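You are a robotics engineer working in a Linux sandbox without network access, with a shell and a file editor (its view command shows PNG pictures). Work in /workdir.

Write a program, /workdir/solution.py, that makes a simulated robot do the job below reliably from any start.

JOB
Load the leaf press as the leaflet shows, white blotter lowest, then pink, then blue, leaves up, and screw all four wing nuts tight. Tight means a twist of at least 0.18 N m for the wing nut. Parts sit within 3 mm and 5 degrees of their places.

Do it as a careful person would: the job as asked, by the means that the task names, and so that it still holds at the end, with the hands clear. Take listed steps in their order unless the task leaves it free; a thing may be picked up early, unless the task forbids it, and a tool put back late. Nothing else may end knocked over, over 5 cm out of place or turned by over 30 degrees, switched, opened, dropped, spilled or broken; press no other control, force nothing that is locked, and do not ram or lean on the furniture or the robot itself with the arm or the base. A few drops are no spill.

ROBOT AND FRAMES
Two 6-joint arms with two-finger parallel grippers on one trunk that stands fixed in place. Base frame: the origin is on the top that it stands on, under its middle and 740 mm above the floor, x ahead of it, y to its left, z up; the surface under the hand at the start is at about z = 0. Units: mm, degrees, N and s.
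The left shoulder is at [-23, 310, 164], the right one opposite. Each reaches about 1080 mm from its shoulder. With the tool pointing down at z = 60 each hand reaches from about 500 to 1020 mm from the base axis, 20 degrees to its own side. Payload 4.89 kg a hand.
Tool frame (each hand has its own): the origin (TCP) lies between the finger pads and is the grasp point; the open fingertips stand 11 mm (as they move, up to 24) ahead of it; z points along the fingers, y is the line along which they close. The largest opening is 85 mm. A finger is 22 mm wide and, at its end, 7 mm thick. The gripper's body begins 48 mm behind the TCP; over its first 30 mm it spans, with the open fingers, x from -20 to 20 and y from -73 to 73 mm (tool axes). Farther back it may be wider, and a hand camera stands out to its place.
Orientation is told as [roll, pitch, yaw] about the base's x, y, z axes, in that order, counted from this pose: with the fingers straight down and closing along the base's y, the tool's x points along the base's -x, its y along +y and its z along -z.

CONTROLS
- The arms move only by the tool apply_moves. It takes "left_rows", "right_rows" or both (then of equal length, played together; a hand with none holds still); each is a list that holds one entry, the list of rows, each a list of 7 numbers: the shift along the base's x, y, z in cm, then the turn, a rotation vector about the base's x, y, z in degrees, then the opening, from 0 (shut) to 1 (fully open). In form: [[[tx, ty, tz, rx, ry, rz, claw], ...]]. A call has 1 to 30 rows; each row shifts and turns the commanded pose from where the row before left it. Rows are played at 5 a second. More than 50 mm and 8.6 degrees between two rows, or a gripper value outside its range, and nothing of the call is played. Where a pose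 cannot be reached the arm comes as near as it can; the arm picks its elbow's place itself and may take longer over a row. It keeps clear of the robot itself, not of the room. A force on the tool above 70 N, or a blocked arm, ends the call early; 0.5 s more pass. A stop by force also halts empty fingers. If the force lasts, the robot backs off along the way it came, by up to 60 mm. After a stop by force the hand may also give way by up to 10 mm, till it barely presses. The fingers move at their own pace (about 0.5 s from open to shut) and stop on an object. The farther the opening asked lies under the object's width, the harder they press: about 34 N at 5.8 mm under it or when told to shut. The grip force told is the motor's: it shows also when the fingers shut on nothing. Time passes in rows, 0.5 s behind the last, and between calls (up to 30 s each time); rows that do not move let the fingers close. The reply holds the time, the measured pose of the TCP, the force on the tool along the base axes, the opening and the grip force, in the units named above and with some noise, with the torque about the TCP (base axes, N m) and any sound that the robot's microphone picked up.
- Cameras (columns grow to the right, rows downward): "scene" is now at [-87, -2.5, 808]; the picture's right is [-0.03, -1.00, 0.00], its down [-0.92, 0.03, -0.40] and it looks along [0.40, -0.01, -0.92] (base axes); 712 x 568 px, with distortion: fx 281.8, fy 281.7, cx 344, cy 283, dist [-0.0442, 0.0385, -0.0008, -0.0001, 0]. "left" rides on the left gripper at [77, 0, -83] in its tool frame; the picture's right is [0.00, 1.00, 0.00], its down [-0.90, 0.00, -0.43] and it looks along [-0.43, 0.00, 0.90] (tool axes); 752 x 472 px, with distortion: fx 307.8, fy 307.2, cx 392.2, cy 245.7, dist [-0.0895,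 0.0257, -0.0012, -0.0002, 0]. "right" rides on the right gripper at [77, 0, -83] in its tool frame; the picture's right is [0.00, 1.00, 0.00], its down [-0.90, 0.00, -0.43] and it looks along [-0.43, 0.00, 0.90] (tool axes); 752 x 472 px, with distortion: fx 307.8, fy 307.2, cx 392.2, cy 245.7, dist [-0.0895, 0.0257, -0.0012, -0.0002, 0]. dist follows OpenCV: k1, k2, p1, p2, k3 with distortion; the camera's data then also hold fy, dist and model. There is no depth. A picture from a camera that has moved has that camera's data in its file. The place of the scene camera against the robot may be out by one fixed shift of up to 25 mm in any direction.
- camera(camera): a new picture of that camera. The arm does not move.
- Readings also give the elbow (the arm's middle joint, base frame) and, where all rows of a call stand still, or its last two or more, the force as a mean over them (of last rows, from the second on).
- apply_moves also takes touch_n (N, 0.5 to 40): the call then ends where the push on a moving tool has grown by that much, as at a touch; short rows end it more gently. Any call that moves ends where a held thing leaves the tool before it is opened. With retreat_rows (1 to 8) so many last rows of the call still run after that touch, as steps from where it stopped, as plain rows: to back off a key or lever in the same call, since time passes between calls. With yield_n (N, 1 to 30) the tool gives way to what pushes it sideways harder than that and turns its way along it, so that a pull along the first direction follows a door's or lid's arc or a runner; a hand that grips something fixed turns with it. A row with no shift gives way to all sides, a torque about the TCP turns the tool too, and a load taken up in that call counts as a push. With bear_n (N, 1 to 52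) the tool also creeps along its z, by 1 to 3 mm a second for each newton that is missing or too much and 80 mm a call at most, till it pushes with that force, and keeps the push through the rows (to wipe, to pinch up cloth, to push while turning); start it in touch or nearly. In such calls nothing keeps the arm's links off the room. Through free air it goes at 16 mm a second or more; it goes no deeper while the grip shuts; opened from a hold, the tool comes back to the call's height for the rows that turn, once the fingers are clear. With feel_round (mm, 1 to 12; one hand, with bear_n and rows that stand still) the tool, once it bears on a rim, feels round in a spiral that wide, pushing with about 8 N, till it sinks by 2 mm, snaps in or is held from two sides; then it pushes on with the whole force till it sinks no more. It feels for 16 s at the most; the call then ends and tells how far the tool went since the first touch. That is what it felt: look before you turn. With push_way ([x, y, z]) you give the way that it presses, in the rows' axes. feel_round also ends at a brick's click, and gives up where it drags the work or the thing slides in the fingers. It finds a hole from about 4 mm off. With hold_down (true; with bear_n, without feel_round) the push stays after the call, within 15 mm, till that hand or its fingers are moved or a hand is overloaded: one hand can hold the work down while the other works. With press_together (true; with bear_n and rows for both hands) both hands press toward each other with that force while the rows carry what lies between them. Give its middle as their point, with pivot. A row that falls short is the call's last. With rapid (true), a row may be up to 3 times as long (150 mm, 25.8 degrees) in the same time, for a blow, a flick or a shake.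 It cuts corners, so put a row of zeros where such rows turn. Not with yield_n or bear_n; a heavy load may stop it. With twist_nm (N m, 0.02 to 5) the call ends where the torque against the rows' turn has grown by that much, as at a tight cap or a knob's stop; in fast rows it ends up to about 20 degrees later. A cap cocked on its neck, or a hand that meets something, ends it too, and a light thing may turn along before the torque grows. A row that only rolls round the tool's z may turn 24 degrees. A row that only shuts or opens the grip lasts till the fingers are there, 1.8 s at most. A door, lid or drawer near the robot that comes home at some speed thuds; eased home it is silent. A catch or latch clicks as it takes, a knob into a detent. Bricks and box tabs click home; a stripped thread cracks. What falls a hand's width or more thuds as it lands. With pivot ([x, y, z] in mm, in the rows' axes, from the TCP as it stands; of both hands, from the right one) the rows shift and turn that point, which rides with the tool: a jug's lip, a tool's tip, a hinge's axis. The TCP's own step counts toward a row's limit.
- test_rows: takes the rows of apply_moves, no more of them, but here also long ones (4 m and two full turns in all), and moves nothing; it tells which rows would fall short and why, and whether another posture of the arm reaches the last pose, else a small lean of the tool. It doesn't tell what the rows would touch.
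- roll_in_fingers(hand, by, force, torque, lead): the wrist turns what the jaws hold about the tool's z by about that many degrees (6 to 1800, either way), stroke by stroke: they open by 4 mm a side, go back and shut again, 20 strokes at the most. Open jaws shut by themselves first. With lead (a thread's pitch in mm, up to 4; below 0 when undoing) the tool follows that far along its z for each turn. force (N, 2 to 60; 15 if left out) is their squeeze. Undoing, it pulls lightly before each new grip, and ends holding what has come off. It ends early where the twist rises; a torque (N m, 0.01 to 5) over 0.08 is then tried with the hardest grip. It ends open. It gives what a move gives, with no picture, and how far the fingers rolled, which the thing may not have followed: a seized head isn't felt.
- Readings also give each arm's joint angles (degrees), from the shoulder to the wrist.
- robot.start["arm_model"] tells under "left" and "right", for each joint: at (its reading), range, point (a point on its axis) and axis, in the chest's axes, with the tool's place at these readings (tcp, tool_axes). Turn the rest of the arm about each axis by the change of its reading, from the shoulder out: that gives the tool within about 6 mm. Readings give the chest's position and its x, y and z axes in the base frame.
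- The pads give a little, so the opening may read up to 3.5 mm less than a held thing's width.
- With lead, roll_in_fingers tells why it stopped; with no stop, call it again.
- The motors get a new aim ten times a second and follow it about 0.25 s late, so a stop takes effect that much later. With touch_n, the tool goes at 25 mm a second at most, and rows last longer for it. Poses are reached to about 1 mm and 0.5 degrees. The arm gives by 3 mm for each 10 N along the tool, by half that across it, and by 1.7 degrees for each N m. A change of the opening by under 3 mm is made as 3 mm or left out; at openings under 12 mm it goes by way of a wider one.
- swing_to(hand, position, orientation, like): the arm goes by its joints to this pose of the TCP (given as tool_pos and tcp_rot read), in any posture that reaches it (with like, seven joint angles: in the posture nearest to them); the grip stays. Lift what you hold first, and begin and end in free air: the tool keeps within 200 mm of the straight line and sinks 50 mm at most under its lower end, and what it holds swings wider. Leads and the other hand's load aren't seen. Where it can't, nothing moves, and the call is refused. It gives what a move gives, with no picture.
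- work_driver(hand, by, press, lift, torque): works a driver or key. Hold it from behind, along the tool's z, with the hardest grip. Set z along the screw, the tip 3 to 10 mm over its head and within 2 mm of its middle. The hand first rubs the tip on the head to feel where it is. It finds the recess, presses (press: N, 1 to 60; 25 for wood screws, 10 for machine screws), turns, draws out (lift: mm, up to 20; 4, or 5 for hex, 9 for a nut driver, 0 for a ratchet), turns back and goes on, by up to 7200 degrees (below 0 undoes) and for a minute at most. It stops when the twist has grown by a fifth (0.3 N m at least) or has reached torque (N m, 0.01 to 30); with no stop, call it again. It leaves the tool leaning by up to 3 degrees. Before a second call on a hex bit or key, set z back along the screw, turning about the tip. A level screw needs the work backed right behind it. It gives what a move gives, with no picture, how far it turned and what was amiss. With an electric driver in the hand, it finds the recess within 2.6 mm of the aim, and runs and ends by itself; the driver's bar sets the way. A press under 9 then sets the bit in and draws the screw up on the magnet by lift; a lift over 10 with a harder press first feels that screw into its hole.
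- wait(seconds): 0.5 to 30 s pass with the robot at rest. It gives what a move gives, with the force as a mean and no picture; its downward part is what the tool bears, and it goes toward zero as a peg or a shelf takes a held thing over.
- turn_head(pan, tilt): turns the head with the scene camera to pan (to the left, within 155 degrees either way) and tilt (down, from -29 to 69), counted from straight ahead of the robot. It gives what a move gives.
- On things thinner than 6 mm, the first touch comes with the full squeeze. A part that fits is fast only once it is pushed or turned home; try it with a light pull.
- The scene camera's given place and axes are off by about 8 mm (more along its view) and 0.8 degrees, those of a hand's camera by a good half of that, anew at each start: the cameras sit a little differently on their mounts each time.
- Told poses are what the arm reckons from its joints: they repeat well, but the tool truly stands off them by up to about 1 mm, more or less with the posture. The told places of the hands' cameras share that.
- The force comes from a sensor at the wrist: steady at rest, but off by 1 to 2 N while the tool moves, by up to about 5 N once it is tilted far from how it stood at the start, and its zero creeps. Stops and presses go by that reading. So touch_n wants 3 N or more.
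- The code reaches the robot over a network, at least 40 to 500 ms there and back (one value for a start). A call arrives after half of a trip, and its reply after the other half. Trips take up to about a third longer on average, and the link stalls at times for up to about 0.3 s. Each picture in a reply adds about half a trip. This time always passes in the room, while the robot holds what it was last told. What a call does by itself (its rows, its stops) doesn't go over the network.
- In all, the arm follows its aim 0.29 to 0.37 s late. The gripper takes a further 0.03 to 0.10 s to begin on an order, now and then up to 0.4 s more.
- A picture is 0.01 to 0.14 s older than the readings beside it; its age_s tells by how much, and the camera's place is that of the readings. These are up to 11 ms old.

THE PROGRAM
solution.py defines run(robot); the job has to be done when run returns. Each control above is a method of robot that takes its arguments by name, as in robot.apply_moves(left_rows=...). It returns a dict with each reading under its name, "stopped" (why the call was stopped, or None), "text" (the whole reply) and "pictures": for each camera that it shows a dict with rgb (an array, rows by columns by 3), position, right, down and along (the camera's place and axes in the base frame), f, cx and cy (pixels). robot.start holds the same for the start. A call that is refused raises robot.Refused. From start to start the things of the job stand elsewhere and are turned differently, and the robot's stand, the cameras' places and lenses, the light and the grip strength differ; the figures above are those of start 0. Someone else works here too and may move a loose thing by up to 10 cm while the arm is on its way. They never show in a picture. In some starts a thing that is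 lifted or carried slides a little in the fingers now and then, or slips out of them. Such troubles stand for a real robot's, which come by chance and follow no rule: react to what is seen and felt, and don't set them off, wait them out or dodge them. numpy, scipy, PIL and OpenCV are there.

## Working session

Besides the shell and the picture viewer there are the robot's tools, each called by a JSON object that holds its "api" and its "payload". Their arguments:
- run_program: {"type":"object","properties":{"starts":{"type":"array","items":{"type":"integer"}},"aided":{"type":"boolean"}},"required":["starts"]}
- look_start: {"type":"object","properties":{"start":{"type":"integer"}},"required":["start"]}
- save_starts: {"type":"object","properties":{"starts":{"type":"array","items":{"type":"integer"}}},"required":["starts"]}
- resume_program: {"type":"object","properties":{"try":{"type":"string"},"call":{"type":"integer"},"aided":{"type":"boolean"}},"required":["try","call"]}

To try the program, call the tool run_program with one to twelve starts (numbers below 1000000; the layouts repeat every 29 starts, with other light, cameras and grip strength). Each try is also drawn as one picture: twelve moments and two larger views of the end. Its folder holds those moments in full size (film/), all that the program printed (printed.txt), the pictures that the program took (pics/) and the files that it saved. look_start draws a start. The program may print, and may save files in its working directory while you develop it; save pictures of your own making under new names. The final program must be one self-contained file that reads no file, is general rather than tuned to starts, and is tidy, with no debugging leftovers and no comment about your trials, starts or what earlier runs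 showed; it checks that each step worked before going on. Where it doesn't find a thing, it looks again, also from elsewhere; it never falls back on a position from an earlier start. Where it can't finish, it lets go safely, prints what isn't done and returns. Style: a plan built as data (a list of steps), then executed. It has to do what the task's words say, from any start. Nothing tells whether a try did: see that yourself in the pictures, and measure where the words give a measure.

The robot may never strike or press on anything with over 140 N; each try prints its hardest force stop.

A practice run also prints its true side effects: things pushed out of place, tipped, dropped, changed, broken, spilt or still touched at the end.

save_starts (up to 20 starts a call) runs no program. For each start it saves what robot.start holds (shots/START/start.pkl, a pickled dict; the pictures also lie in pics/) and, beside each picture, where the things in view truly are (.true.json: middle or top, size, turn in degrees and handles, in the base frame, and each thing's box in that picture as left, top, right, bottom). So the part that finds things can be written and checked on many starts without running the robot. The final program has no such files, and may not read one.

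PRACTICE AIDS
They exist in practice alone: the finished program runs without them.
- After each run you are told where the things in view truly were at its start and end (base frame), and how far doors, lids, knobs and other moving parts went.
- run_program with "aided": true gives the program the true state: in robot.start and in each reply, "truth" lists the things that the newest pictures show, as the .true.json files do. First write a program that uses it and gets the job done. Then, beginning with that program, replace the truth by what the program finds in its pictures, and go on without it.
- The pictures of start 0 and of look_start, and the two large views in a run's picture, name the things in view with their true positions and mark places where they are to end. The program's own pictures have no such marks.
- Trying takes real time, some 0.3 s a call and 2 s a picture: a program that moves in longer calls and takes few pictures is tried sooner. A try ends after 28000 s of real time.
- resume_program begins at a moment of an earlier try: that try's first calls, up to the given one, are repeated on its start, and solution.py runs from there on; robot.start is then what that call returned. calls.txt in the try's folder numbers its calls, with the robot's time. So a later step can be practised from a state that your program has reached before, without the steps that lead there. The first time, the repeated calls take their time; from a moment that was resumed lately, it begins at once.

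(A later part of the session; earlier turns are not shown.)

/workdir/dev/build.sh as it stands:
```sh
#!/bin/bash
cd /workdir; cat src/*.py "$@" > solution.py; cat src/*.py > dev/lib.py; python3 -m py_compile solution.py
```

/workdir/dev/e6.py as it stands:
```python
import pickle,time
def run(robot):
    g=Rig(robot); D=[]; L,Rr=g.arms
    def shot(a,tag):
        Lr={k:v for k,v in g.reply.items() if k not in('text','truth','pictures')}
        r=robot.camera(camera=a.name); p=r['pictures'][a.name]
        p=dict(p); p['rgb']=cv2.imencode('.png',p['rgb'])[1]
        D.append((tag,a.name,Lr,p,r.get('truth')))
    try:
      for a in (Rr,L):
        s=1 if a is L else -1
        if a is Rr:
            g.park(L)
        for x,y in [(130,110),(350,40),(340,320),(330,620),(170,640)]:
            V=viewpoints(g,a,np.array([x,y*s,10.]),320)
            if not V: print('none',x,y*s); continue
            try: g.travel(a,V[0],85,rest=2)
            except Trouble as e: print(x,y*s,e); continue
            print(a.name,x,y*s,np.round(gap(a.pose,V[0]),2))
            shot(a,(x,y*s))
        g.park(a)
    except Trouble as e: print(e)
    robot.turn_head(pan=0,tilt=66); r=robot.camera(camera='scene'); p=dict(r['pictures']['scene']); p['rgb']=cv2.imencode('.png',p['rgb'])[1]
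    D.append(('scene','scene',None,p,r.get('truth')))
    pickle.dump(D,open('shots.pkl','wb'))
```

{"api": "run_program", "payload": {"starts": [0,1,4], "aided": true}}

```text
start 0: the program ran to its end; ended at 46 s after 26 calls; force stops 0; side effects: none; picture: runs/009_start0/film.png
truly, at the start (base frame, mm): leaf press base middle [257.0, -84.0, 34.0], turned 55.0 degrees; end stop middle [259.0, 133.0, 29.0], turned -94.0 degrees; ivy blotter middle [422.0, 144.0, 16.0], turned -4.0 degrees; drying card middle [425.0, -458.0, 16.0], turned 0.0 degrees; fern blotter middle [434.0, 319.0, 16.0], turned -4.0 degrees; drying card middle [425.0, -282.0, 16.0], turned 0.0 degrees; willow blotter middle [428.0, 232.0, 16.0], turned -4.0 degrees; drying card middle [425.0, -370.0, 16.0], turned 0.0 degrees; pressing plate middle [289.0, 284.0, 19.0], turned -94.0 degrees; clamp batten middle [294.0, -280.0, 12.0], turned -112.0 degrees; clamp batten middle [90.0, -274.0, 6.0], turned 136.0 degrees; wide washer middle [226.0, 351.0, 15.0], turned -94.0 degrees; wide washer middle [223.0, 301.0, 15.0], turned -94.0 degrees; wide washer middle [219.0, 252.0, 15.0], turned -94.0 degrees; wide washer middle [215.0, 202.0, 15.0], turned -94.0 degrees; wing nut middle [314.0, -425.0, 13.0], turned -143.0 degrees
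truly, at the end (base frame, mm): leaf press base middle [257.0, -84.0, 34.0], turned 55.0 degrees; ivy blotter middle [422.0, 144.0, 16.0], turned -4.0 degrees; drying card middle [425.0, -458.0, 16.0], turned 0.0 degrees; fern blotter middle [434.0, 319.0, 16.0], turned -4.0 degrees; drying card middle [425.0, -282.0, 16.0], turned 0.0 degrees; willow blotter middle [428.0, 232.0, 16.0], turned -4.0 degrees; drying card middle [425.0, -370.0, 16.0], turned 0.0 degrees; pressing plate middle [289.0, 284.0, 19.0], turned -94.0 degrees; clamp batten middle [294.0, -280.0, 12.0], turned -112.0 degrees; clamp batten middle [90.0, -274.0, 6.0], turned 136.0 degrees; wide washer middle [226.0, 351.0, 15.0], turned -94.0 degrees; wide washer middle [223.0, 301.0, 15.0], turned -94.0 degrees; wide washer middle [219.0, 252.0, 15.0], turned -94.0 degrees; wide washer middle [215.0, 202.0, 15.0], turned -94.0 degrees; wing nut middle [219.0, -429.0, 13.0], turned 88.0 degrees; wing nut middle [314.0, -425.0, 13.0], turned -143.0 degrees
right 130 -110 [0.7 0.1]
right 350 -40 [0.48 0.22]
right 340 -320 [0.43 0.2 ]
right 330 -620 [0.51 0.39]
right 170 -640 [0.62 0.34]
left 130 110 [0.72 0.22]
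left 350 40 [0.06 0.36]
left 340 320 [0.2  0.36]
left 330 620 [0.6  0.27]
left 170 640 [0.86 0.51]

start 1: the program ran to its end; ended at 41 s after 25 calls; force stops 0; side effects: none; picture: runs/009_start1/film.png
truly, at the start (base frame, mm): leaf press base middle [306.0, 272.0, 34.0], turned 130.0 degrees; end stop middle [282.0, 477.0, 29.0], turned -90.0 degrees; ivy blotter middle [400.0, 475.0, 16.0], turned 0.0 degrees; drying card middle [425.0, -158.0, 16.0], turned 0.0 degrees; fern blotter middle [401.0, 651.0, 16.0], turned 0.0 degrees; drying card middle [425.0, 18.0, 16.0], turned 0.0 degrees; willow blotter middle [400.0, 563.0, 16.0], turned 0.0 degrees; drying card middle [425.0, -70.0, 16.0], turned 0.0 degrees; pressing plate middle [258.0, 606.0, 19.0], turned -90.0 degrees; clamp batten middle [301.0, -6.0, 12.0], turned -90.0 degrees; clamp batten middle [183.0, -56.0, 9.0], turned 103.0 degrees; wide washer middle [191.0, 669.0, 15.0], turned -90.0 degrees; wide washer middle [190.0, 619.0, 15.0], turned -90.0 degrees; wide washer middle [190.0, 569.0, 15.0], turned -90.0 degrees; wide washer middle [190.0, 519.0, 15.0], turned -90.0 degrees; wing nut middle [67.0, -53.0, 7.0], turned 173.0 degrees
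truly, at the end (base frame, mm): leaf press base middle [306.0, 272.0, 34.0], turned 130.0 degrees; end stop middle [282.0, 477.0, 29.0], turned -90.0 degrees; end stop middle [237.0, 454.0, 29.0], turned -90.0 degrees; ivy blotter middle [400.0, 475.0, 16.0], turned 0.0 degrees; drying card middle [425.0, -158.0, 16.0], turned 0.0 degrees; fern blotter middle [401.0, 651.0, 16.0], turned 0.0 degrees; drying card middle [425.0, 18.0, 16.0], turned 0.0 degrees; willow blotter middle [400.0, 563.0, 16.0], turned 0.0 degrees; drying card middle [425.0, -70.0, 16.0], turned 0.0 degrees; pressing plate middle [258.0, 606.0, 19.0], turned -90.0 degrees; clamp batten middle [301.0, -6.0, 12.0], turned -90.0 degrees; clamp batten middle [183.0, -56.0, 9.0], turned 103.0 degrees; wide washer middle [191.0, 669.0, 15.0], turned -90.0 degrees; wide washer middle [190.0, 619.0, 15.0], turned -90.0 degrees; wide washer middle [190.0, 569.0, 15.0], turned -90.0 degrees; wide washer middle [190.0, 519.0, 15.0], turned -90.0 degrees
right 130 -110 [0.38 0.22]
right 350 -40 [0.56 0.39]
right 340 -320 [0.62 0.36]
right 330 -620 [0.91 0.38]
right 170 -640 [0.63 0.39]
left 130 110 [0.9  0.27]
left 350 40 [0.71 0.19]
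left 340 320 [0.91 0.36]
left 330 620 [0.75 0.32]
left 170 640 [0.68 0.3 ]

start 4: the program ran to its end; ended at 38 s after 25 calls; force stops 0; side effects: none; picture: runs/009_start4/film.png
truly, at the start (base frame, mm): leaf press base middle [194.0, 229.0, 34.0], turned -134.0 degrees; end stop middle [293.0, 443.0, 29.0], turned -91.0 degrees; end stop middle [249.0, 420.0, 29.0], turned -91.0 degrees; ivy blotter middle [411.0, 440.0, 16.0], turned -1.0 degrees; drying card middle [425.0, -158.0, 16.0], turned 0.0 degrees; fern blotter middle [414.0, 616.0, 16.0], turned -1.0 degrees; drying card middle [425.0, 18.0, 16.0], turned 0.0 degrees; willow blotter middle [413.0, 528.0, 16.0], turned -1.0 degrees; drying card middle [425.0, -70.0, 16.0], turned 0.0 degrees; pressing plate middle [271.0, 571.0, 19.0], turned -91.0 degrees; clamp batten middle [224.0, -60.0, 12.0], turned -178.0 degrees; clamp batten middle [301.0, -134.0, 12.0], turned -90.0 degrees; wide washer middle [204.0, 635.0, 15.0], turned -91.0 degrees; wide washer middle [203.0, 585.0, 15.0], turned -91.0 degrees; wide washer middle [203.0, 535.0, 15.0], turned -91.0 degrees; wide washer middle [202.0, 485.0, 15.0], turned -91.0 degrees
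truly, at the end (base frame, mm): leaf press base middle [194.0, 229.0, 34.0], turned -134.0 degrees; end stop middle [293.0, 443.0, 29.0], turned -91.0 degrees; end stop middle [249.0, 420.0, 29.0], turned -91.0 degrees; ivy blotter middle [411.0, 440.0, 16.0], turned -1.0 degrees; drying card middle [425.0, -158.0, 16.0], turned 0.0 degrees; fern blotter middle [414.0, 616.0, 16.0], turned -1.0 degrees; drying card middle [425.0, 18.0, 16.0], turned 0.0 degrees; willow blotter middle [413.0, 528.0, 16.0], turned -1.0 degrees; drying card middle [425.0, -70.0, 16.0], turned 0.0 degrees; pressing plate middle [271.0, 571.0, 19.0], turned -91.0 degrees; clamp batten middle [224.0, -60.0, 12.0], turned -178.0 degrees; clamp batten middle [301.0, -134.0, 12.0], turned -90.0 degrees; wide washer middle [204.0, 635.0, 15.0], turned -91.0 degrees; wide washer middle [203.0, 585.0, 15.0], turned -91.0 degrees; wide washer middle [203.0, 535.0, 15.0], turned -91.0 degrees; wide washer middle [202.0, 485.0, 15.0], turned -91.0 degrees
right 130 -110 [0.35 0.22]
right 350 -40 [0.52 0.23]
right 340 -320 [0.48 0.19]
right 330 -620 [0.87 0.19]
right 170 -640 [0.66 0.19]
left 130 110 [1.11 0.49]
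left 350 40 [0.57 0.31]
left 340 320 [0.79 0.4 ]
left 330 620 [1.18 0.54]
left 170 640 [0.66 0.2 ]
```

```bash
cd /workdir; ls runs
```

```text
002_start1
004_start0
005_start0
006_start0
007_start0
008_start0
009_start0
009_start1
009_start4
```

{"api": "run_program", "payload": {"starts": [2,3,5,6,7,8,9,10,11,12,13,14], "aided": true}}

```text
start 2: the program ran to its end; ended at 48 s after 25 calls; force stops 0; side effects: none; picture: runs/010_start2/film.png
truly, at the start (base frame, mm): leaf press base middle [327.0, -71.0, 34.0], turned -55.0 degrees; end stop middle [308.0, 151.0, 29.0], turned -90.0 degrees; end stop middle [264.0, 127.0, 29.0], turned -90.0 degrees; ivy blotter middle [426.0, 149.0, 16.0], turned 0.0 degrees; drying card middle [427.0, -439.0, 16.0], turned -1.0 degrees; fern blotter middle [425.0, 325.0, 16.0], turned 0.0 degrees; drying card middle [428.0, -263.0, 16.0], turned -1.0 degrees; willow blotter middle [426.0, 237.0, 16.0], turned 0.0 degrees; drying card middle [427.0, -351.0, 16.0], turned -1.0 degrees; pressing plate middle [283.0, 279.0, 19.0], turned -90.0 degrees; clamp batten middle [294.0, -466.0, 12.0], turned -91.0 degrees; wide washer middle [215.0, 341.0, 15.0], turned -90.0 degrees; wide washer middle [215.0, 291.0, 15.0], turned -90.0 degrees; wide washer middle [216.0, 241.0, 15.0], turned -90.0 degrees; wide washer middle [216.0, 191.0, 15.0], turned -90.0 degrees; wing nut middle [303.0, -255.0, 13.0], turned 133.0 degrees
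truly, at the end (base frame, mm): leaf press base middle [327.0, -71.0, 34.0], turned -55.0 degrees; end stop middle [308.0, 151.0, 29.0], turned -90.0 degrees; end stop middle [264.0, 127.0, 29.0], turned -90.0 degrees; ivy blotter middle [426.0, 149.0, 16.0], turned 0.0 degrees; drying card middle [427.0, -439.0, 16.0], turned -1.0 degrees; fern blotter middle [425.0, 325.0, 16.0], turned 0.0 degrees; drying card middle [428.0, -263.0, 16.0], turned -1.0 degrees; willow blotter middle [426.0, 237.0, 16.0], turned 0.0 degrees; drying card middle [427.0, -351.0, 16.0], turned -1.0 degrees; pressing plate middle [283.0, 279.0, 19.0], turned -90.0 degrees; clamp batten middle [186.0, -344.0, 6.0], turned 88.0 degrees; clamp batten middle [294.0, -466.0, 12.0], turned -91.0 degrees; wide washer middle [215.0, 341.0, 15.0], turned -90.0 degrees; wide washer middle [215.0, 291.0, 15.0], turned -90.0 degrees; wide washer middle [216.0, 241.0, 15.0], turned -90.0 degrees; wide washer middle [216.0, 191.0, 15.0], turned -90.0 degrees
right 130 -110 [0.49 0.19]
right 350 -40 [0.29 0.46]
right 340 -320 [0.63 0.42]
right 330 -620 [0.41 0.38]
right 170 -640 [0.55 0.42]
left 130 110 [0.87 0.22]
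left 350 40 [0.27 0.3 ]
left 340 320 [0.48 0.  ]
left 330 620 [0.69 0.53]
left 170 640 [0.82 0.14]

start 3: the program ran to its end; ended at 51 s after 25 calls; force stops 0; side effects: none; picture: runs/010_start3/film.png
truly, at the start (base frame, mm): leaf press base middle [346.0, 243.0, 34.0], turned 87.0 degrees; end stop middle [293.0, 476.0, 29.0], turned -86.0 degrees; end stop middle [251.0, 449.0, 29.0], turned -86.0 degrees; ivy blotter middle [411.0, 482.0, 16.0], turned 4.0 degrees; drying card middle [435.0, -154.0, 16.0], turned 0.0 degrees; fern blotter middle [400.0, 658.0, 16.0], turned 4.0 degrees; drying card middle [434.0, 22.0, 16.0], turned 0.0 degrees; willow blotter middle [405.0, 570.0, 16.0], turned 4.0 degrees; drying card middle [434.0, -66.0, 16.0], turned 0.0 degrees; pressing plate middle [261.0, 602.0, 19.0], turned -86.0 degrees; clamp batten middle [268.0, 12.0, 12.0], turned 175.0 degrees; clamp batten middle [124.0, -56.0, 6.0], turned -83.0 degrees; wide washer middle [189.0, 660.0, 15.0], turned -86.0 degrees; wide washer middle [192.0, 611.0, 15.0], turned -86.0 degrees; wide washer middle [196.0, 561.0, 15.0], turned -86.0 degrees; wide washer middle [199.0, 511.0, 15.0], turned -86.0 degrees
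truly, at the end (base frame, mm): leaf press base middle [346.0, 243.0, 34.0], turned 87.0 degrees; end stop middle [293.0, 476.0, 29.0], turned -86.0 degrees; end stop middle [251.0, 449.0, 29.0], turned -86.0 degrees; ivy blotter middle [411.0, 482.0, 16.0], turned 4.0 degrees; drying card middle [435.0, -154.0, 16.0], turned 0.0 degrees; fern blotter middle [400.0, 658.0, 16.0], turned 4.0 degrees; drying card middle [434.0, 22.0, 16.0], turned 0.0 degrees; willow blotter middle [405.0, 570.0, 16.0], turned 4.0 degrees; drying card middle [434.0, -66.0, 16.0], turned 0.0 degrees; pressing plate middle [261.0, 602.0, 19.0], turned -86.0 degrees; clamp batten middle [268.0, 12.0, 12.0], turned 175.0 degrees; clamp batten middle [124.0, -56.0, 6.0], turned -83.0 degrees; wide washer middle [189.0, 660.0, 15.0], turned -86.0 degrees; wide washer middle [192.0, 611.0, 15.0], turned -86.0 degrees; wide washer middle [196.0, 561.0, 15.0], turned -86.0 degrees; wide washer middle [199.0, 511.0, 15.0], turned -86.0 degrees
right 130 -110 [0.54 0.22]
right 350 -40 [0.78 0.16]
right 340 -320 [0.91 0.32]
right 330 -620 [0.86 0.19]
right 170 -640 [0.96 0.32]
left 130 110 [0.47 0.23]
left 350 40 [0.82 0.11]
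left 340 320 [0.38 0.36]
left 330 620 [0.6  0.19]
left 170 640 [0.48 0.28]

start 5: the program ran to its end; ended at 53 s after 25 calls; force stops 0; side effects: none; picture: runs/010_start5/film.png
truly, at the start (base frame, mm): leaf press base middle [246.0, -87.0, 34.0], turned -62.0 degrees; end stop middle [310.0, 136.0, 29.0], turned -88.0 degrees; end stop middle [267.0, 110.0, 29.0], turned -88.0 degrees; ivy blotter middle [428.0, 139.0, 16.0], turned 2.0 degrees; drying card middle [425.0, -467.0, 16.0], turned -2.0 degrees; fern blotter middle [420.0, 315.0, 16.0], turned 2.0 degrees; drying card middle [431.0, -291.0, 16.0], turned -2.0 degrees; willow blotter middle [424.0, 227.0, 16.0], turned 2.0 degrees; drying card middle [428.0, -379.0, 16.0], turned -2.0 degrees; pressing plate middle [280.0, 263.0, 19.0], turned -88.0 degrees; wide washer middle [210.0, 323.0, 15.0], turned -88.0 degrees; wide washer middle [212.0, 273.0, 15.0], turned -88.0 degrees; wide washer middle [214.0, 223.0, 15.0], turned -88.0 degrees; wide washer middle [216.0, 173.0, 15.0], turned -88.0 degrees; wing nut middle [292.0, -253.0, 13.0], turned 107.0 degrees; wing nut middle [252.0, -296.0, 13.0], turned -174.0 degrees
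truly, at the end (base frame, mm): leaf press base middle [246.0, -87.0, 34.0], turned -62.0 degrees; end stop middle [310.0, 136.0, 29.0], turned -88.0 degrees; end stop middle [267.0, 110.0, 29.0], turned -88.0 degrees; ivy blotter middle [428.0, 139.0, 16.0], turned 2.0 degrees; drying card middle [425.0, -467.0, 16.0], turned -2.0 degrees; fern blotter middle [420.0, 315.0, 16.0], turned 2.0 degrees; drying card middle [431.0, -291.0, 16.0], turned -2.0 degrees; willow blotter middle [424.0, 227.0, 16.0], turned 2.0 degrees; drying card middle [428.0, -379.0, 16.0], turned -2.0 degrees; pressing plate middle [280.0, 263.0, 19.0], turned -88.0 degrees; clamp batten middle [191.0, -490.0, 11.0], turned -105.0 degrees; clamp batten middle [276.0, -490.0, 12.0], turned 78.0 degrees; wide washer middle [210.0, 323.0, 15.0], turned -88.0 degrees; wide washer middle [212.0, 273.0, 15.0], turned -88.0 degrees; wide washer middle [214.0, 223.0, 15.0], turned -88.0 degrees; wide washer middle [216.0, 173.0, 15.0], turned -88.0 degrees
right 130 -110 [0.65 0.1 ]
right 350 -40 [0.38 0.4 ]
right 340 -320 [0.36 0.25]
right 330 -620 [0.31 0.2 ]
right 170 -640 [0.67 0.14]
left 130 110 [1.06 0.28]
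left 350 40 [0.69 0.26]
left 340 320 [0.74 0.57]
left 330 620 [0.81 0.32]
left 170 640 [0.7  0.25]

start 6: the program ran to its end; ended at 39 s after 25 calls; force stops 0; side effects: none; picture: runs/010_start6/film.png
truly, at the start (base frame, mm): leaf press base middle [368.0, 274.0, 34.0], turned 114.0 degrees; end stop middle [302.0, 460.0, 29.0], turned -92.0 degrees; end stop middle [257.0, 438.0, 29.0], turned -92.0 degrees; ivy blotter middle [419.0, 455.0, 16.0], turned -2.0 degrees; drying card middle [425.0, -158.0, 16.0], turned 0.0 degrees; fern blotter middle [424.0, 631.0, 16.0], turned -2.0 degrees; drying card middle [425.0, 18.0, 16.0], turned 0.0 degrees; willow blotter middle [422.0, 543.0, 16.0], turned -2.0 degrees; drying card middle [425.0, -70.0, 16.0], turned 0.0 degrees; pressing plate middle [281.0, 589.0, 19.0], turned -92.0 degrees; clamp batten middle [91.0, -83.0, 6.0], turned -159.0 degrees; clamp batten middle [144.0, -179.0, 6.0], turned 75.0 degrees; wide washer middle [215.0, 654.0, 15.0], turned -92.0 degrees; wide washer middle [213.0, 604.0, 15.0], turned -92.0 degrees; wide washer middle [212.0, 554.0, 15.0], turned -92.0 degrees; wide washer middle [211.0, 504.0, 15.0], turned -92.0 degrees
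truly, at the end (base frame, mm): leaf press base middle [368.0, 274.0, 34.0], turned 114.0 degrees; end stop middle [302.0, 460.0, 29.0], turned -92.0 degrees; end stop middle [257.0, 438.0, 29.0], turned -92.0 degrees; ivy blotter middle [419.0, 455.0, 16.0], turned -2.0 degrees; drying card middle [425.0, -158.0, 16.0], turned 0.0 degrees; fern blotter middle [424.0, 631.0, 16.0], turned -2.0 degrees; drying card middle [425.0, 18.0, 16.0], turned 0.0 degrees; willow blotter middle [422.0, 543.0, 16.0], turned -2.0 degrees; drying card middle [425.0, -70.0, 16.0], turned 0.0 degrees; pressing plate middle [281.0, 589.0, 19.0], turned -92.0 degrees; clamp batten middle [91.0, -83.0, 6.0], turned -159.0 degrees; clamp batten middle [144.0, -179.0, 6.0], turned 75.0 degrees; wide washer middle [215.0, 654.0, 15.0], turned -92.0 degrees; wide washer middle [213.0, 604.0, 15.0], turned -92.0 degrees; wide washer middle [212.0, 554.0, 15.0], turned -92.0 degrees; wide washer middle [211.0, 504.0, 15.0], turned -92.0 degrees
right 130 -110 [0.51 0.4 ]
right 350 -40 [0.63 0.6 ]
right 340 -320 [0.31 0.4 ]
right 330 -620 [0.2  0.34]
right 170 -640 [0.54 0.22]
left 130 110 [0.75 0.28]
left 350 40 [0.35 0.28]
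left 340 320 [0.89 0.1 ]
left 330 620 [0.98 0.4 ]
left 170 640 [0.47 0.34]

start 7: the program ran to its end; ended at 49 s after 25 calls; force stops 0; side effects: none; picture: runs/010_start7/film.png
truly, at the start (base frame, mm): leaf press base middle [342.0, 228.0, 34.0], turned -132.0 degrees; end stop middle [290.0, 463.0, 29.0], turned -88.0 degrees; end stop middle [247.0, 438.0, 29.0], turned -88.0 degrees; ivy blotter middle [408.0, 465.0, 16.0], turned 2.0 degrees; drying card middle [425.0, -158.0, 16.0], turned 0.0 degrees; fern blotter middle [403.0, 641.0, 16.0], turned 2.0 degrees; drying card middle [425.0, 18.0, 16.0], turned 0.0 degrees; willow blotter middle [406.0, 553.0, 16.0], turned 2.0 degrees; drying card middle [425.0, -70.0, 16.0], turned 0.0 degrees; pressing plate middle [262.0, 590.0, 19.0], turned -88.0 degrees; clamp batten middle [241.0, -36.0, 12.0], turned -143.0 degrees; clamp batten middle [201.0, -176.0, 12.0], turned -88.0 degrees; wide washer middle [193.0, 651.0, 15.0], turned -88.0 degrees; wide washer middle [194.0, 601.0, 15.0], turned -88.0 degrees; wide washer middle [195.0, 551.0, 15.0], turned -88.0 degrees; wide washer middle [197.0, 501.0, 15.0], turned -88.0 degrees
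truly, at the end (base frame, mm): leaf press base middle [342.0, 228.0, 34.0], turned -132.0 degrees; end stop middle [290.0, 463.0, 29.0], turned -88.0 degrees; end stop middle [247.0, 438.0, 29.0], turned -88.0 degrees; ivy blotter middle [408.0, 465.0, 16.0], turned 2.0 degrees; drying card middle [425.0, -158.0, 16.0], turned 0.0 degrees; fern blotter middle [403.0, 641.0, 16.0], turned 2.0 degrees; drying card middle [425.0, 18.0, 16.0], turned 0.0 degrees; willow blotter middle [406.0, 553.0, 16.0], turned 2.0 degrees; drying card middle [425.0, -70.0, 16.0], turned 0.0 degrees; pressing plate middle [262.0, 590.0, 19.0], turned -88.0 degrees; clamp batten middle [241.0, -36.0, 12.0], turned -143.0 degrees; clamp batten middle [201.0, -176.0, 12.0], turned -88.0 degrees; wide washer middle [193.0, 651.0, 15.0], turned -88.0 degrees; wide washer middle [194.0, 601.0, 15.0], turned -88.0 degrees; wide washer middle [195.0, 551.0, 15.0], turned -88.0 degrees; wide washer middle [197.0, 501.0, 15.0], turned -88.0 degrees
right 130 -110 [0.32 0.14]
right 350 -40 [0.41 0.1 ]
right 340 -320 [0.46 0.3 ]
right 330 -620 [0.46 0.39]
right 170 -640 [0.51 0.38]
left 130 110 [0.51 0.51]
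left 350 40 [0.53 0.69]
left 340 320 [0.78 0.34]
left 330 620 [0.83 0.25]
left 170 640 [0.51 0.25]

start 8: the program ran to its end; ended at 39 s after 25 calls; force stops 0; side effects: none; picture: runs/010_start8/film.png
truly, at the start (base frame, mm): leaf press base middle [313.0, 223.0, 34.0], turned -137.0 degrees; end stop middle [296.0, 452.0, 29.0], turned -86.0 degrees; ivy blotter middle [414.0, 459.0, 16.0], turned 4.0 degrees; drying card middle [430.0, -153.0, 16.0], turned 0.0 degrees; fern blotter middle [400.0, 634.0, 16.0], turned 4.0 degrees; drying card middle [429.0, 23.0, 16.0], turned 0.0 degrees; willow blotter middle [407.0, 547.0, 16.0], turned 4.0 degrees; drying card middle [429.0, -65.0, 16.0], turned 0.0 degrees; pressing plate middle [262.0, 578.0, 19.0], turned -86.0 degrees; clamp batten middle [209.0, -19.0, 12.0], turned -94.0 degrees; clamp batten middle [235.0, -161.0, 12.0], turned -23.0 degrees; wide washer middle [190.0, 635.0, 15.0], turned -86.0 degrees; wide washer middle [193.0, 585.0, 15.0], turned -86.0 degrees; wide washer middle [197.0, 536.0, 15.0], turned -86.0 degrees; wide washer middle [201.0, 486.0, 15.0], turned -86.0 degrees; wing nut middle [155.0, 48.0, 7.0], turned -54.0 degrees
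truly, at the end (base frame, mm): leaf press base middle [313.0, 223.0, 34.0], turned -137.0 degrees; end stop middle [296.0, 452.0, 29.0], turned -86.0 degrees; end stop middle [254.0, 425.0, 29.0], turned -86.0 degrees; ivy blotter middle [414.0, 459.0, 16.0], turned 4.0 degrees; drying card middle [430.0, -153.0, 16.0], turned 0.0 degrees; fern blotter middle [400.0, 634.0, 16.0], turned 4.0 degrees; drying card middle [429.0, 23.0, 16.0], turned 0.0 degrees; willow blotter middle [407.0, 547.0, 16.0], turned 4.0 degrees; drying card middle [429.0, -65.0, 16.0], turned 0.0 degrees; pressing plate middle [262.0, 578.0, 19.0], turned -86.0 degrees; clamp batten middle [209.0, -19.0, 12.0], turned -94.0 degrees; clamp batten middle [235.0, -161.0, 12.0], turned -23.0 degrees; wide washer middle [190.0, 635.0, 15.0], turned -86.0 degrees; wide washer middle [193.0, 585.0, 15.0], turned -86.0 degrees; wide washer middle [197.0, 536.0, 15.0], turned -86.0 degrees; wide washer middle [201.0, 486.0, 15.0], turned -86.0 degrees
right 130 -110 [0.48 0.31]
right 350 -40 [0.41 0.39]
right 340 -320 [0.27 0.34]
right 330 -620 [0.62 0.45]
right 170 -640 [0.18 0.23]
left 130 110 [1.3 0.3]
left 350 40 [0.69 0.22]
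left 340 320 [0.48 0.22]
left 330 620 [0.4  0.25]
left 170 640 [1.19 0.14]

start 9: the program ran to its end; ended at 46 s after 26 calls; force stops 0; side effects: none; picture: runs/010_start9/film.png
truly, at the start (base frame, mm): leaf press base middle [232.0, -36.0, 34.0], turned -172.0 degrees; end stop middle [307.0, 173.0, 29.0], turned -83.0 degrees; end stop middle [266.0, 144.0, 29.0], turned -83.0 degrees; ivy blotter middle [424.0, 184.0, 16.0], turned 7.0 degrees; drying card middle [425.0, -458.0, 16.0], turned 0.0 degrees; fern blotter middle [403.0, 359.0, 16.0], turned 7.0 degrees; drying card middle [425.0, -282.0, 16.0], turned 0.0 degrees; willow blotter middle [414.0, 272.0, 16.0], turned 7.0 degrees; drying card middle [425.0, -370.0, 16.0], turned 0.0 degrees; pressing plate middle [268.0, 297.0, 19.0], turned -83.0 degrees; clamp batten middle [169.0, -356.0, 10.0], turned -173.0 degrees; clamp batten middle [123.0, -245.0, 6.0], turned 86.0 degrees; wide washer middle [193.0, 351.0, 15.0], turned -83.0 degrees; wide washer middle [199.0, 302.0, 15.0], turned -83.0 degrees; wide washer middle [205.0, 252.0, 15.0], turned -83.0 degrees; wide washer middle [210.0, 202.0, 15.0], turned -83.0 degrees
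truly, at the end (base frame, mm): leaf press base middle [232.0, -36.0, 34.0], turned -172.0 degrees; end stop middle [307.0, 173.0, 29.0], turned -83.0 degrees; end stop middle [266.0, 144.0, 29.0], turned -83.0 degrees; ivy blotter middle [424.0, 184.0, 16.0], turned 7.0 degrees; drying card middle [425.0, -458.0, 16.0], turned 0.0 degrees; fern blotter middle [403.0, 359.0, 16.0], turned 7.0 degrees; drying card middle [425.0, -282.0, 16.0], turned 0.0 degrees; willow blotter middle [414.0, 272.0, 16.0], turned 7.0 degrees; drying card middle [425.0, -370.0, 16.0], turned 0.0 degrees; pressing plate middle [268.0, 297.0, 19.0], turned -83.0 degrees; clamp batten middle [169.0, -356.0, 10.0], turned -173.0 degrees; clamp batten middle [123.0, -245.0, 6.0], turned 86.0 degrees; wide washer middle [193.0, 351.0, 15.0], turned -83.0 degrees; wide washer middle [199.0, 302.0, 15.0], turned -83.0 degrees; wide washer middle [205.0, 252.0, 15.0], turned -83.0 degrees; wide washer middle [210.0, 202.0, 15.0], turned -83.0 degrees
right 130 -110 [0.55 0.15]
right 350 -40 [0.45 0.15]
right 340 -320 [0.63 0.36]
right 330 -620 [0.88 0.41]
right 170 -640 [0.91 0.16]
left 130 110 [0.76 0.41]
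left 350 40 [0.59 0.14]
left 340 320 [0.68 0.28]
left 330 620 [0.6 0.1]
left 170 640 [0.69 0.22]

start 10: the program ran to its end; ended at 42 s after 25 calls; force stops 0; side effects: none; picture: runs/010_start10/film.png
truly, at the start (base frame, mm): leaf press base middle [235.0, -8.0, 34.0], turned 95.0 degrees; end stop middle [272.0, 232.0, 29.0], turned -99.0 degrees; end stop middle [225.0, 216.0, 29.0], turned -99.0 degrees; ivy blotter middle [388.0, 212.0, 16.0], turned -9.0 degrees; drying card middle [433.0, -363.0, 16.0], turned 2.0 degrees; fern blotter middle [416.0, 385.0, 16.0], turned -9.0 degrees; drying card middle [428.0, -187.0, 16.0], turned 2.0 degrees; willow blotter middle [402.0, 298.0, 16.0], turned -9.0 degrees; drying card middle [431.0, -275.0, 16.0], turned 2.0 degrees; pressing plate middle [269.0, 363.0, 19.0], turned -99.0 degrees; clamp batten middle [227.0, -407.0, 12.0], turned -47.0 degrees; clamp batten middle [309.0, -342.0, 12.0], turned -88.0 degrees; wide washer middle [204.0, 386.0, 15.0], turned -99.0 degrees; wide washer middle [196.0, 337.0, 15.0], turned -99.0 degrees; wide washer middle [188.0, 287.0, 15.0], turned -99.0 degrees; wing nut middle [131.0, -178.0, 7.0], turned 0.0 degrees
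truly, at the end (base frame, mm): leaf press base middle [235.0, -8.0, 34.0], turned 95.0 degrees; end stop middle [272.0, 232.0, 29.0], turned -99.0 degrees; end stop middle [225.0, 216.0, 29.0], turned -99.0 degrees; ivy blotter middle [388.0, 212.0, 16.0], turned -9.0 degrees; drying card middle [433.0, -363.0, 16.0], turned 2.0 degrees; fern blotter middle [416.0, 385.0, 16.0], turned -9.0 degrees; drying card middle [428.0, -187.0, 16.0], turned 2.0 degrees; willow blotter middle [402.0, 298.0, 16.0], turned -9.0 degrees; drying card middle [431.0, -275.0, 16.0], turned 2.0 degrees; pressing plate middle [269.0, 363.0, 19.0], turned -99.0 degrees; clamp batten middle [227.0, -407.0, 12.0], turned -47.0 degrees; clamp batten middle [309.0, -342.0, 12.0], turned -88.0 degrees; wide washer middle [212.0, 436.0, 15.0], turned -99.0 degrees; wide washer middle [204.0, 386.0, 15.0], turned -99.0 degrees; wide washer middle [196.0, 337.0, 15.0], turned -99.0 degrees; wide washer middle [188.0, 287.0, 15.0], turned -99.0 degrees
right 130 -110 [0.6  0.15]
right 350 -40 [0.6 0.3]
right 340 -320 [0.48 0.32]
right 330 -620 [0.27 0.16]
right 170 -640 [0.75 0.28]
left 130 110 [0.69 0.22]
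left 350 40 [1.14 0.36]
left 340 320 [1.17 0.4 ]
left 330 620 [0.47 0.32]
left 170 640 [0.45 0.32]

start 11: the program ran to its end; ended at 45 s after 25 calls; force stops 0; side effects: none; picture: runs/010_start11/film.png
truly, at the start (base frame, mm): leaf press base middle [216.0, -51.0, 34.0], turned 6.0 degrees; end stop middle [269.0, 173.0, 29.0], turned -104.0 degrees; end stop middle [221.0, 161.0, 29.0], turned -104.0 degrees; ivy blotter middle [383.0, 142.0, 16.0], turned -14.0 degrees; drying card middle [425.0, -408.0, 16.0], turned 0.0 degrees; fern blotter middle [427.0, 312.0, 16.0], turned -14.0 degrees; drying card middle [425.0, -232.0, 16.0], turned 0.0 degrees; willow blotter middle [405.0, 227.0, 16.0], turned -14.0 degrees; drying card middle [425.0, -320.0, 16.0], turned 0.0 degrees; pressing plate middle [278.0, 303.0, 19.0], turned -104.0 degrees; clamp batten middle [283.0, -258.0, 12.0], turned 88.0 degrees; clamp batten middle [14.0, -186.0, 6.0], turned 95.0 degrees; wide washer middle [228.0, 381.0, 15.0], turned -104.0 degrees; wide washer middle [215.0, 333.0, 15.0], turned -104.0 degrees; wide washer middle [203.0, 284.0, 15.0], turned -104.0 degrees; wide washer middle [190.0, 236.0, 15.0], turned -104.0 degrees
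truly, at the end (base frame, mm): leaf press base middle [216.0, -51.0, 34.0], turned 6.0 degrees; end stop middle [269.0, 173.0, 29.0], turned -104.0 degrees; end stop middle [221.0, 161.0, 29.0], turned -104.0 degrees; ivy blotter middle [383.0, 142.0, 16.0], turned -14.0 degrees; drying card middle [425.0, -408.0, 16.0], turned 0.0 degrees; fern blotter middle [427.0, 312.0, 16.0], turned -14.0 degrees; drying card middle [425.0, -232.0, 16.0], turned 0.0 degrees; willow blotter middle [405.0, 227.0, 16.0], turned -14.0 degrees; drying card middle [425.0, -320.0, 16.0], turned 0.0 degrees; pressing plate middle [278.0, 303.0, 19.0], turned -104.0 degrees; clamp batten middle [283.0, -258.0, 12.0], turned 88.0 degrees; clamp batten middle [14.0, -186.0, 6.0], turned 95.0 degrees; wide washer middle [228.0, 381.0, 15.0], turned -104.0 degrees; wide washer middle [215.0, 333.0, 15.0], turned -104.0 degrees; wide washer middle [203.0, 284.0, 15.0], turned -104.0 degrees; wide washer middle [190.0, 236.0, 15.0], turned -104.0 degrees
right 130 -110 [0.77 0.1 ]
right 350 -40 [0.62 0.22]
right 340 -320 [0.89 0.31]
right 330 -620 [1.18 0.14]
right 170 -640 [0.92 0.25]
left 130 110 [0.93 0.32]
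left 350 40 [0.78 0.14]
left 340 320 [0.56 0.46]
left 330 620 [0.49 0.14]
left 170 640 [0.53 0.34]

start 12: the program ran to its end; ended at 44 s after 25 calls; force stops 0; side effects: none; picture: runs/010_start12/film.png
truly, at the start (base frame, mm): leaf press base middle [230.0, 41.0, 34.0], turned 106.0 degrees; end stop middle [293.0, 286.0, 29.0], turned -88.0 degrees; end stop middle [250.0, 261.0, 29.0], turned -88.0 degrees; ivy blotter middle [411.0, 287.0, 16.0], turned 2.0 degrees; drying card middle [425.0, -308.0, 16.0], turned 0.0 degrees; fern blotter middle [406.0, 463.0, 16.0], turned 2.0 degrees; drying card middle [425.0, -132.0, 16.0], turned 0.0 degrees; willow blotter middle [408.0, 375.0, 16.0], turned 2.0 degrees; drying card middle [425.0, -220.0, 16.0], turned 0.0 degrees; pressing plate middle [265.0, 413.0, 19.0], turned -88.0 degrees; clamp batten middle [92.0, -104.0, 6.0], turned -139.0 degrees; clamp batten middle [222.0, -179.0, 12.0], turned 101.0 degrees; wide washer middle [200.0, 324.0, 15.0], turned -88.0 degrees; wing nut middle [214.0, -100.0, 13.0], turned 170.0 degrees; wing nut middle [139.0, -200.0, 7.0], turned -9.0 degrees; wing nut middle [77.0, -179.0, 7.0], turned 83.0 degrees
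truly, at the end (base frame, mm): leaf press base middle [230.0, 41.0, 34.0], turned 106.0 degrees; end stop middle [293.0, 286.0, 29.0], turned -88.0 degrees; end stop middle [250.0, 261.0, 29.0], turned -88.0 degrees; ivy blotter middle [411.0, 287.0, 16.0], turned 2.0 degrees; drying card middle [425.0, -308.0, 16.0], turned 0.0 degrees; fern blotter middle [406.0, 463.0, 16.0], turned 2.0 degrees; drying card middle [425.0, -132.0, 16.0], turned 0.0 degrees; willow blotter middle [408.0, 375.0, 16.0], turned 2.0 degrees; drying card middle [425.0, -220.0, 16.0], turned 0.0 degrees; pressing plate middle [265.0, 413.0, 19.0], turned -88.0 degrees; clamp batten middle [92.0, -104.0, 6.0], turned -139.0 degrees; clamp batten middle [222.0, -179.0, 12.0], turned 101.0 degrees; wide washer middle [196.0, 474.0, 15.0], turned -88.0 degrees; wide washer middle [197.0, 424.0, 15.0], turned -88.0 degrees; wide washer middle [198.0, 374.0, 15.0], turned -88.0 degrees; wide washer middle [200.0, 324.0, 15.0], turned -88.0 degrees
right 130 -110 [0.34 0.2 ]
right 350 -40 [0.78 0.27]
right 340 -320 [0.45 0.32]
right 330 -620 [0.61 0.28]
right 170 -640 [0.55 0.27]
left 130 110 [1.22 0.41]
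left 350 40 [0.38 0.49]
left 340 320 [0.76 0.28]
left 330 620 [1.04 0.34]
left 170 640 [1.37 0.43]

start 13: the program ran to its end; ended at 39 s after 25 calls; force stops 0; side effects: none; picture: runs/010_start13/film.png
truly, at the start (base frame, mm): leaf press base middle [290.0, 205.0, 34.0], turned 125.0 degrees; end stop middle [286.0, 461.0, 29.0], turned -93.0 degrees; end stop middle [241.0, 440.0, 29.0], turned -93.0 degrees; ivy blotter middle [404.0, 452.0, 16.0], turned -3.0 degrees; drying card middle [425.0, -158.0, 16.0], turned 0.0 degrees; fern blotter middle [414.0, 628.0, 16.0], turned -3.0 degrees; drying card middle [425.0, 18.0, 16.0], turned 0.0 degrees; willow blotter middle [409.0, 540.0, 16.0], turned -3.0 degrees; drying card middle [425.0, -70.0, 16.0], turned 0.0 degrees; pressing plate middle [269.0, 590.0, 19.0], turned -93.0 degrees; clamp batten middle [135.0, -159.0, 6.0], turned 146.0 degrees; clamp batten middle [249.0, -181.0, 12.0], turned -94.0 degrees; wide washer middle [205.0, 657.0, 15.0], turned -93.0 degrees; wide washer middle [202.0, 607.0, 15.0], turned -93.0 degrees; wide washer middle [199.0, 557.0, 15.0], turned -93.0 degrees; wide washer middle [196.0, 507.0, 15.0], turned -93.0 degrees
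truly, at the end (base frame, mm): leaf press base middle [290.0, 205.0, 34.0], turned 125.0 degrees; end stop middle [286.0, 461.0, 29.0], turned -93.0 degrees; end stop middle [241.0, 440.0, 29.0], turned -93.0 degrees; ivy blotter middle [404.0, 452.0, 16.0], turned -3.0 degrees; drying card middle [425.0, -158.0, 16.0], turned 0.0 degrees; fern blotter middle [414.0, 628.0, 16.0], turned -3.0 degrees; drying card middle [425.0, 18.0, 16.0], turned 0.0 degrees; willow blotter middle [409.0, 540.0, 16.0], turned -3.0 degrees; drying card middle [425.0, -70.0, 16.0], turned 0.0 degrees; pressing plate middle [269.0, 590.0, 19.0], turned -93.0 degrees; clamp batten middle [135.0, -159.0, 6.0], turned 146.0 degrees; clamp batten middle [249.0, -181.0, 12.0], turned -94.0 degrees; wide washer middle [205.0, 657.0, 15.0], turned -93.0 degrees; wide washer middle [202.0, 607.0, 15.0], turned -93.0 degrees; wide washer middle [199.0, 557.0, 15.0], turned -93.0 degrees; wide washer middle [196.0, 507.0, 15.0], turned -93.0 degrees
right 130 -110 [0.36 0.22]
right 350 -40 [0.57 0.28]
right 340 -320 [0.81 0.19]
right 330 -620 [0.86 0.11]
right 170 -640 [0.47 0.43]
left 130 110 [1.26 0.4 ]
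left 350 40 [0.95 0.46]
left 340 320 [0.82 0.36]
left 330 620 [1.24 0.15]
left 170 640 [0.39 0.1 ]

start 14: the program ran to its end; ended at 46 s after 25 calls; force stops 0; side effects: none; picture: runs/010_start14/film.png
truly, at the start (base frame, mm): leaf press base middle [325.0, 258.0, 34.0], turned -150.0 degrees; end stop middle [309.0, 474.0, 29.0], turned -86.0 degrees; end stop middle [266.0, 447.0, 29.0], turned -86.0 degrees; ivy blotter middle [427.0, 480.0, 16.0], turned 4.0 degrees; drying card middle [425.0, -158.0, 16.0], turned 0.0 degrees; fern blotter middle [414.0, 656.0, 16.0], turned 4.0 degrees; drying card middle [425.0, 18.0, 16.0], turned 0.0 degrees; willow blotter middle [420.0, 568.0, 16.0], turned 4.0 degrees; drying card middle [425.0, -70.0, 16.0], turned 0.0 degrees; pressing plate middle [276.0, 600.0, 19.0], turned -86.0 degrees; clamp batten middle [107.0, 50.0, 6.0], turned -46.0 degrees; clamp batten middle [93.0, -95.0, 6.0], turned 14.0 degrees; wide washer middle [204.0, 658.0, 15.0], turned -86.0 degrees; wide washer middle [207.0, 608.0, 15.0], turned -86.0 degrees; wide washer middle [211.0, 558.0, 15.0], turned -86.0 degrees; wide washer middle [214.0, 509.0, 15.0], turned -86.0 degrees
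truly, at the end (base frame, mm): leaf press base middle [325.0, 258.0, 34.0], turned -150.0 degrees; end stop middle [309.0, 474.0, 29.0], turned -86.0 degrees; end stop middle [266.0, 447.0, 29.0], turned -86.0 degrees; ivy blotter middle [427.0, 480.0, 16.0], turned 4.0 degrees; drying card middle [425.0, -158.0, 16.0], turned 0.0 degrees; fern blotter middle [414.0, 656.0, 16.0], turned 4.0 degrees; drying card middle [425.0, 18.0, 16.0], turned 0.0 degrees; willow blotter middle [420.0, 568.0, 16.0], turned 4.0 degrees; drying card middle [425.0, -70.0, 16.0], turned 0.0 degrees; pressing plate middle [276.0, 600.0, 19.0], turned -86.0 degrees; clamp batten middle [107.0, 50.0, 6.0], turned -46.0 degrees; clamp batten middle [93.0, -95.0, 6.0], turned 14.0 degrees; wide washer middle [204.0, 658.0, 15.0], turned -86.0 degrees; wide washer middle [207.0, 608.0, 15.0], turned -86.0 degrees; wide washer middle [211.0, 558.0, 15.0], turned -86.0 degrees; wide washer middle [214.0, 509.0, 15.0], turned -86.0 degrees
right 130 -110 [0.77 0.22]
right 350 -40 [0.58 0.34]
right 340 -320 [0.64 0.14]
right 330 -620 [0.89 0.3 ]
right 170 -640 [0.51 0.14]
left 130 110 [1.39 0.35]
left 350 40 [0.98 0.27]
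left 340 320 [0.58 0.14]
left 330 620 [0.66 0.2 ]
left 170 640 [0.67 0.36]
```

```bash
cd /workdir && sed -i '/print(a.name,x,y\*s,np.round/d' dev/e6.py && dev/build.sh dev/e6.py
```

```text
(no output)
```

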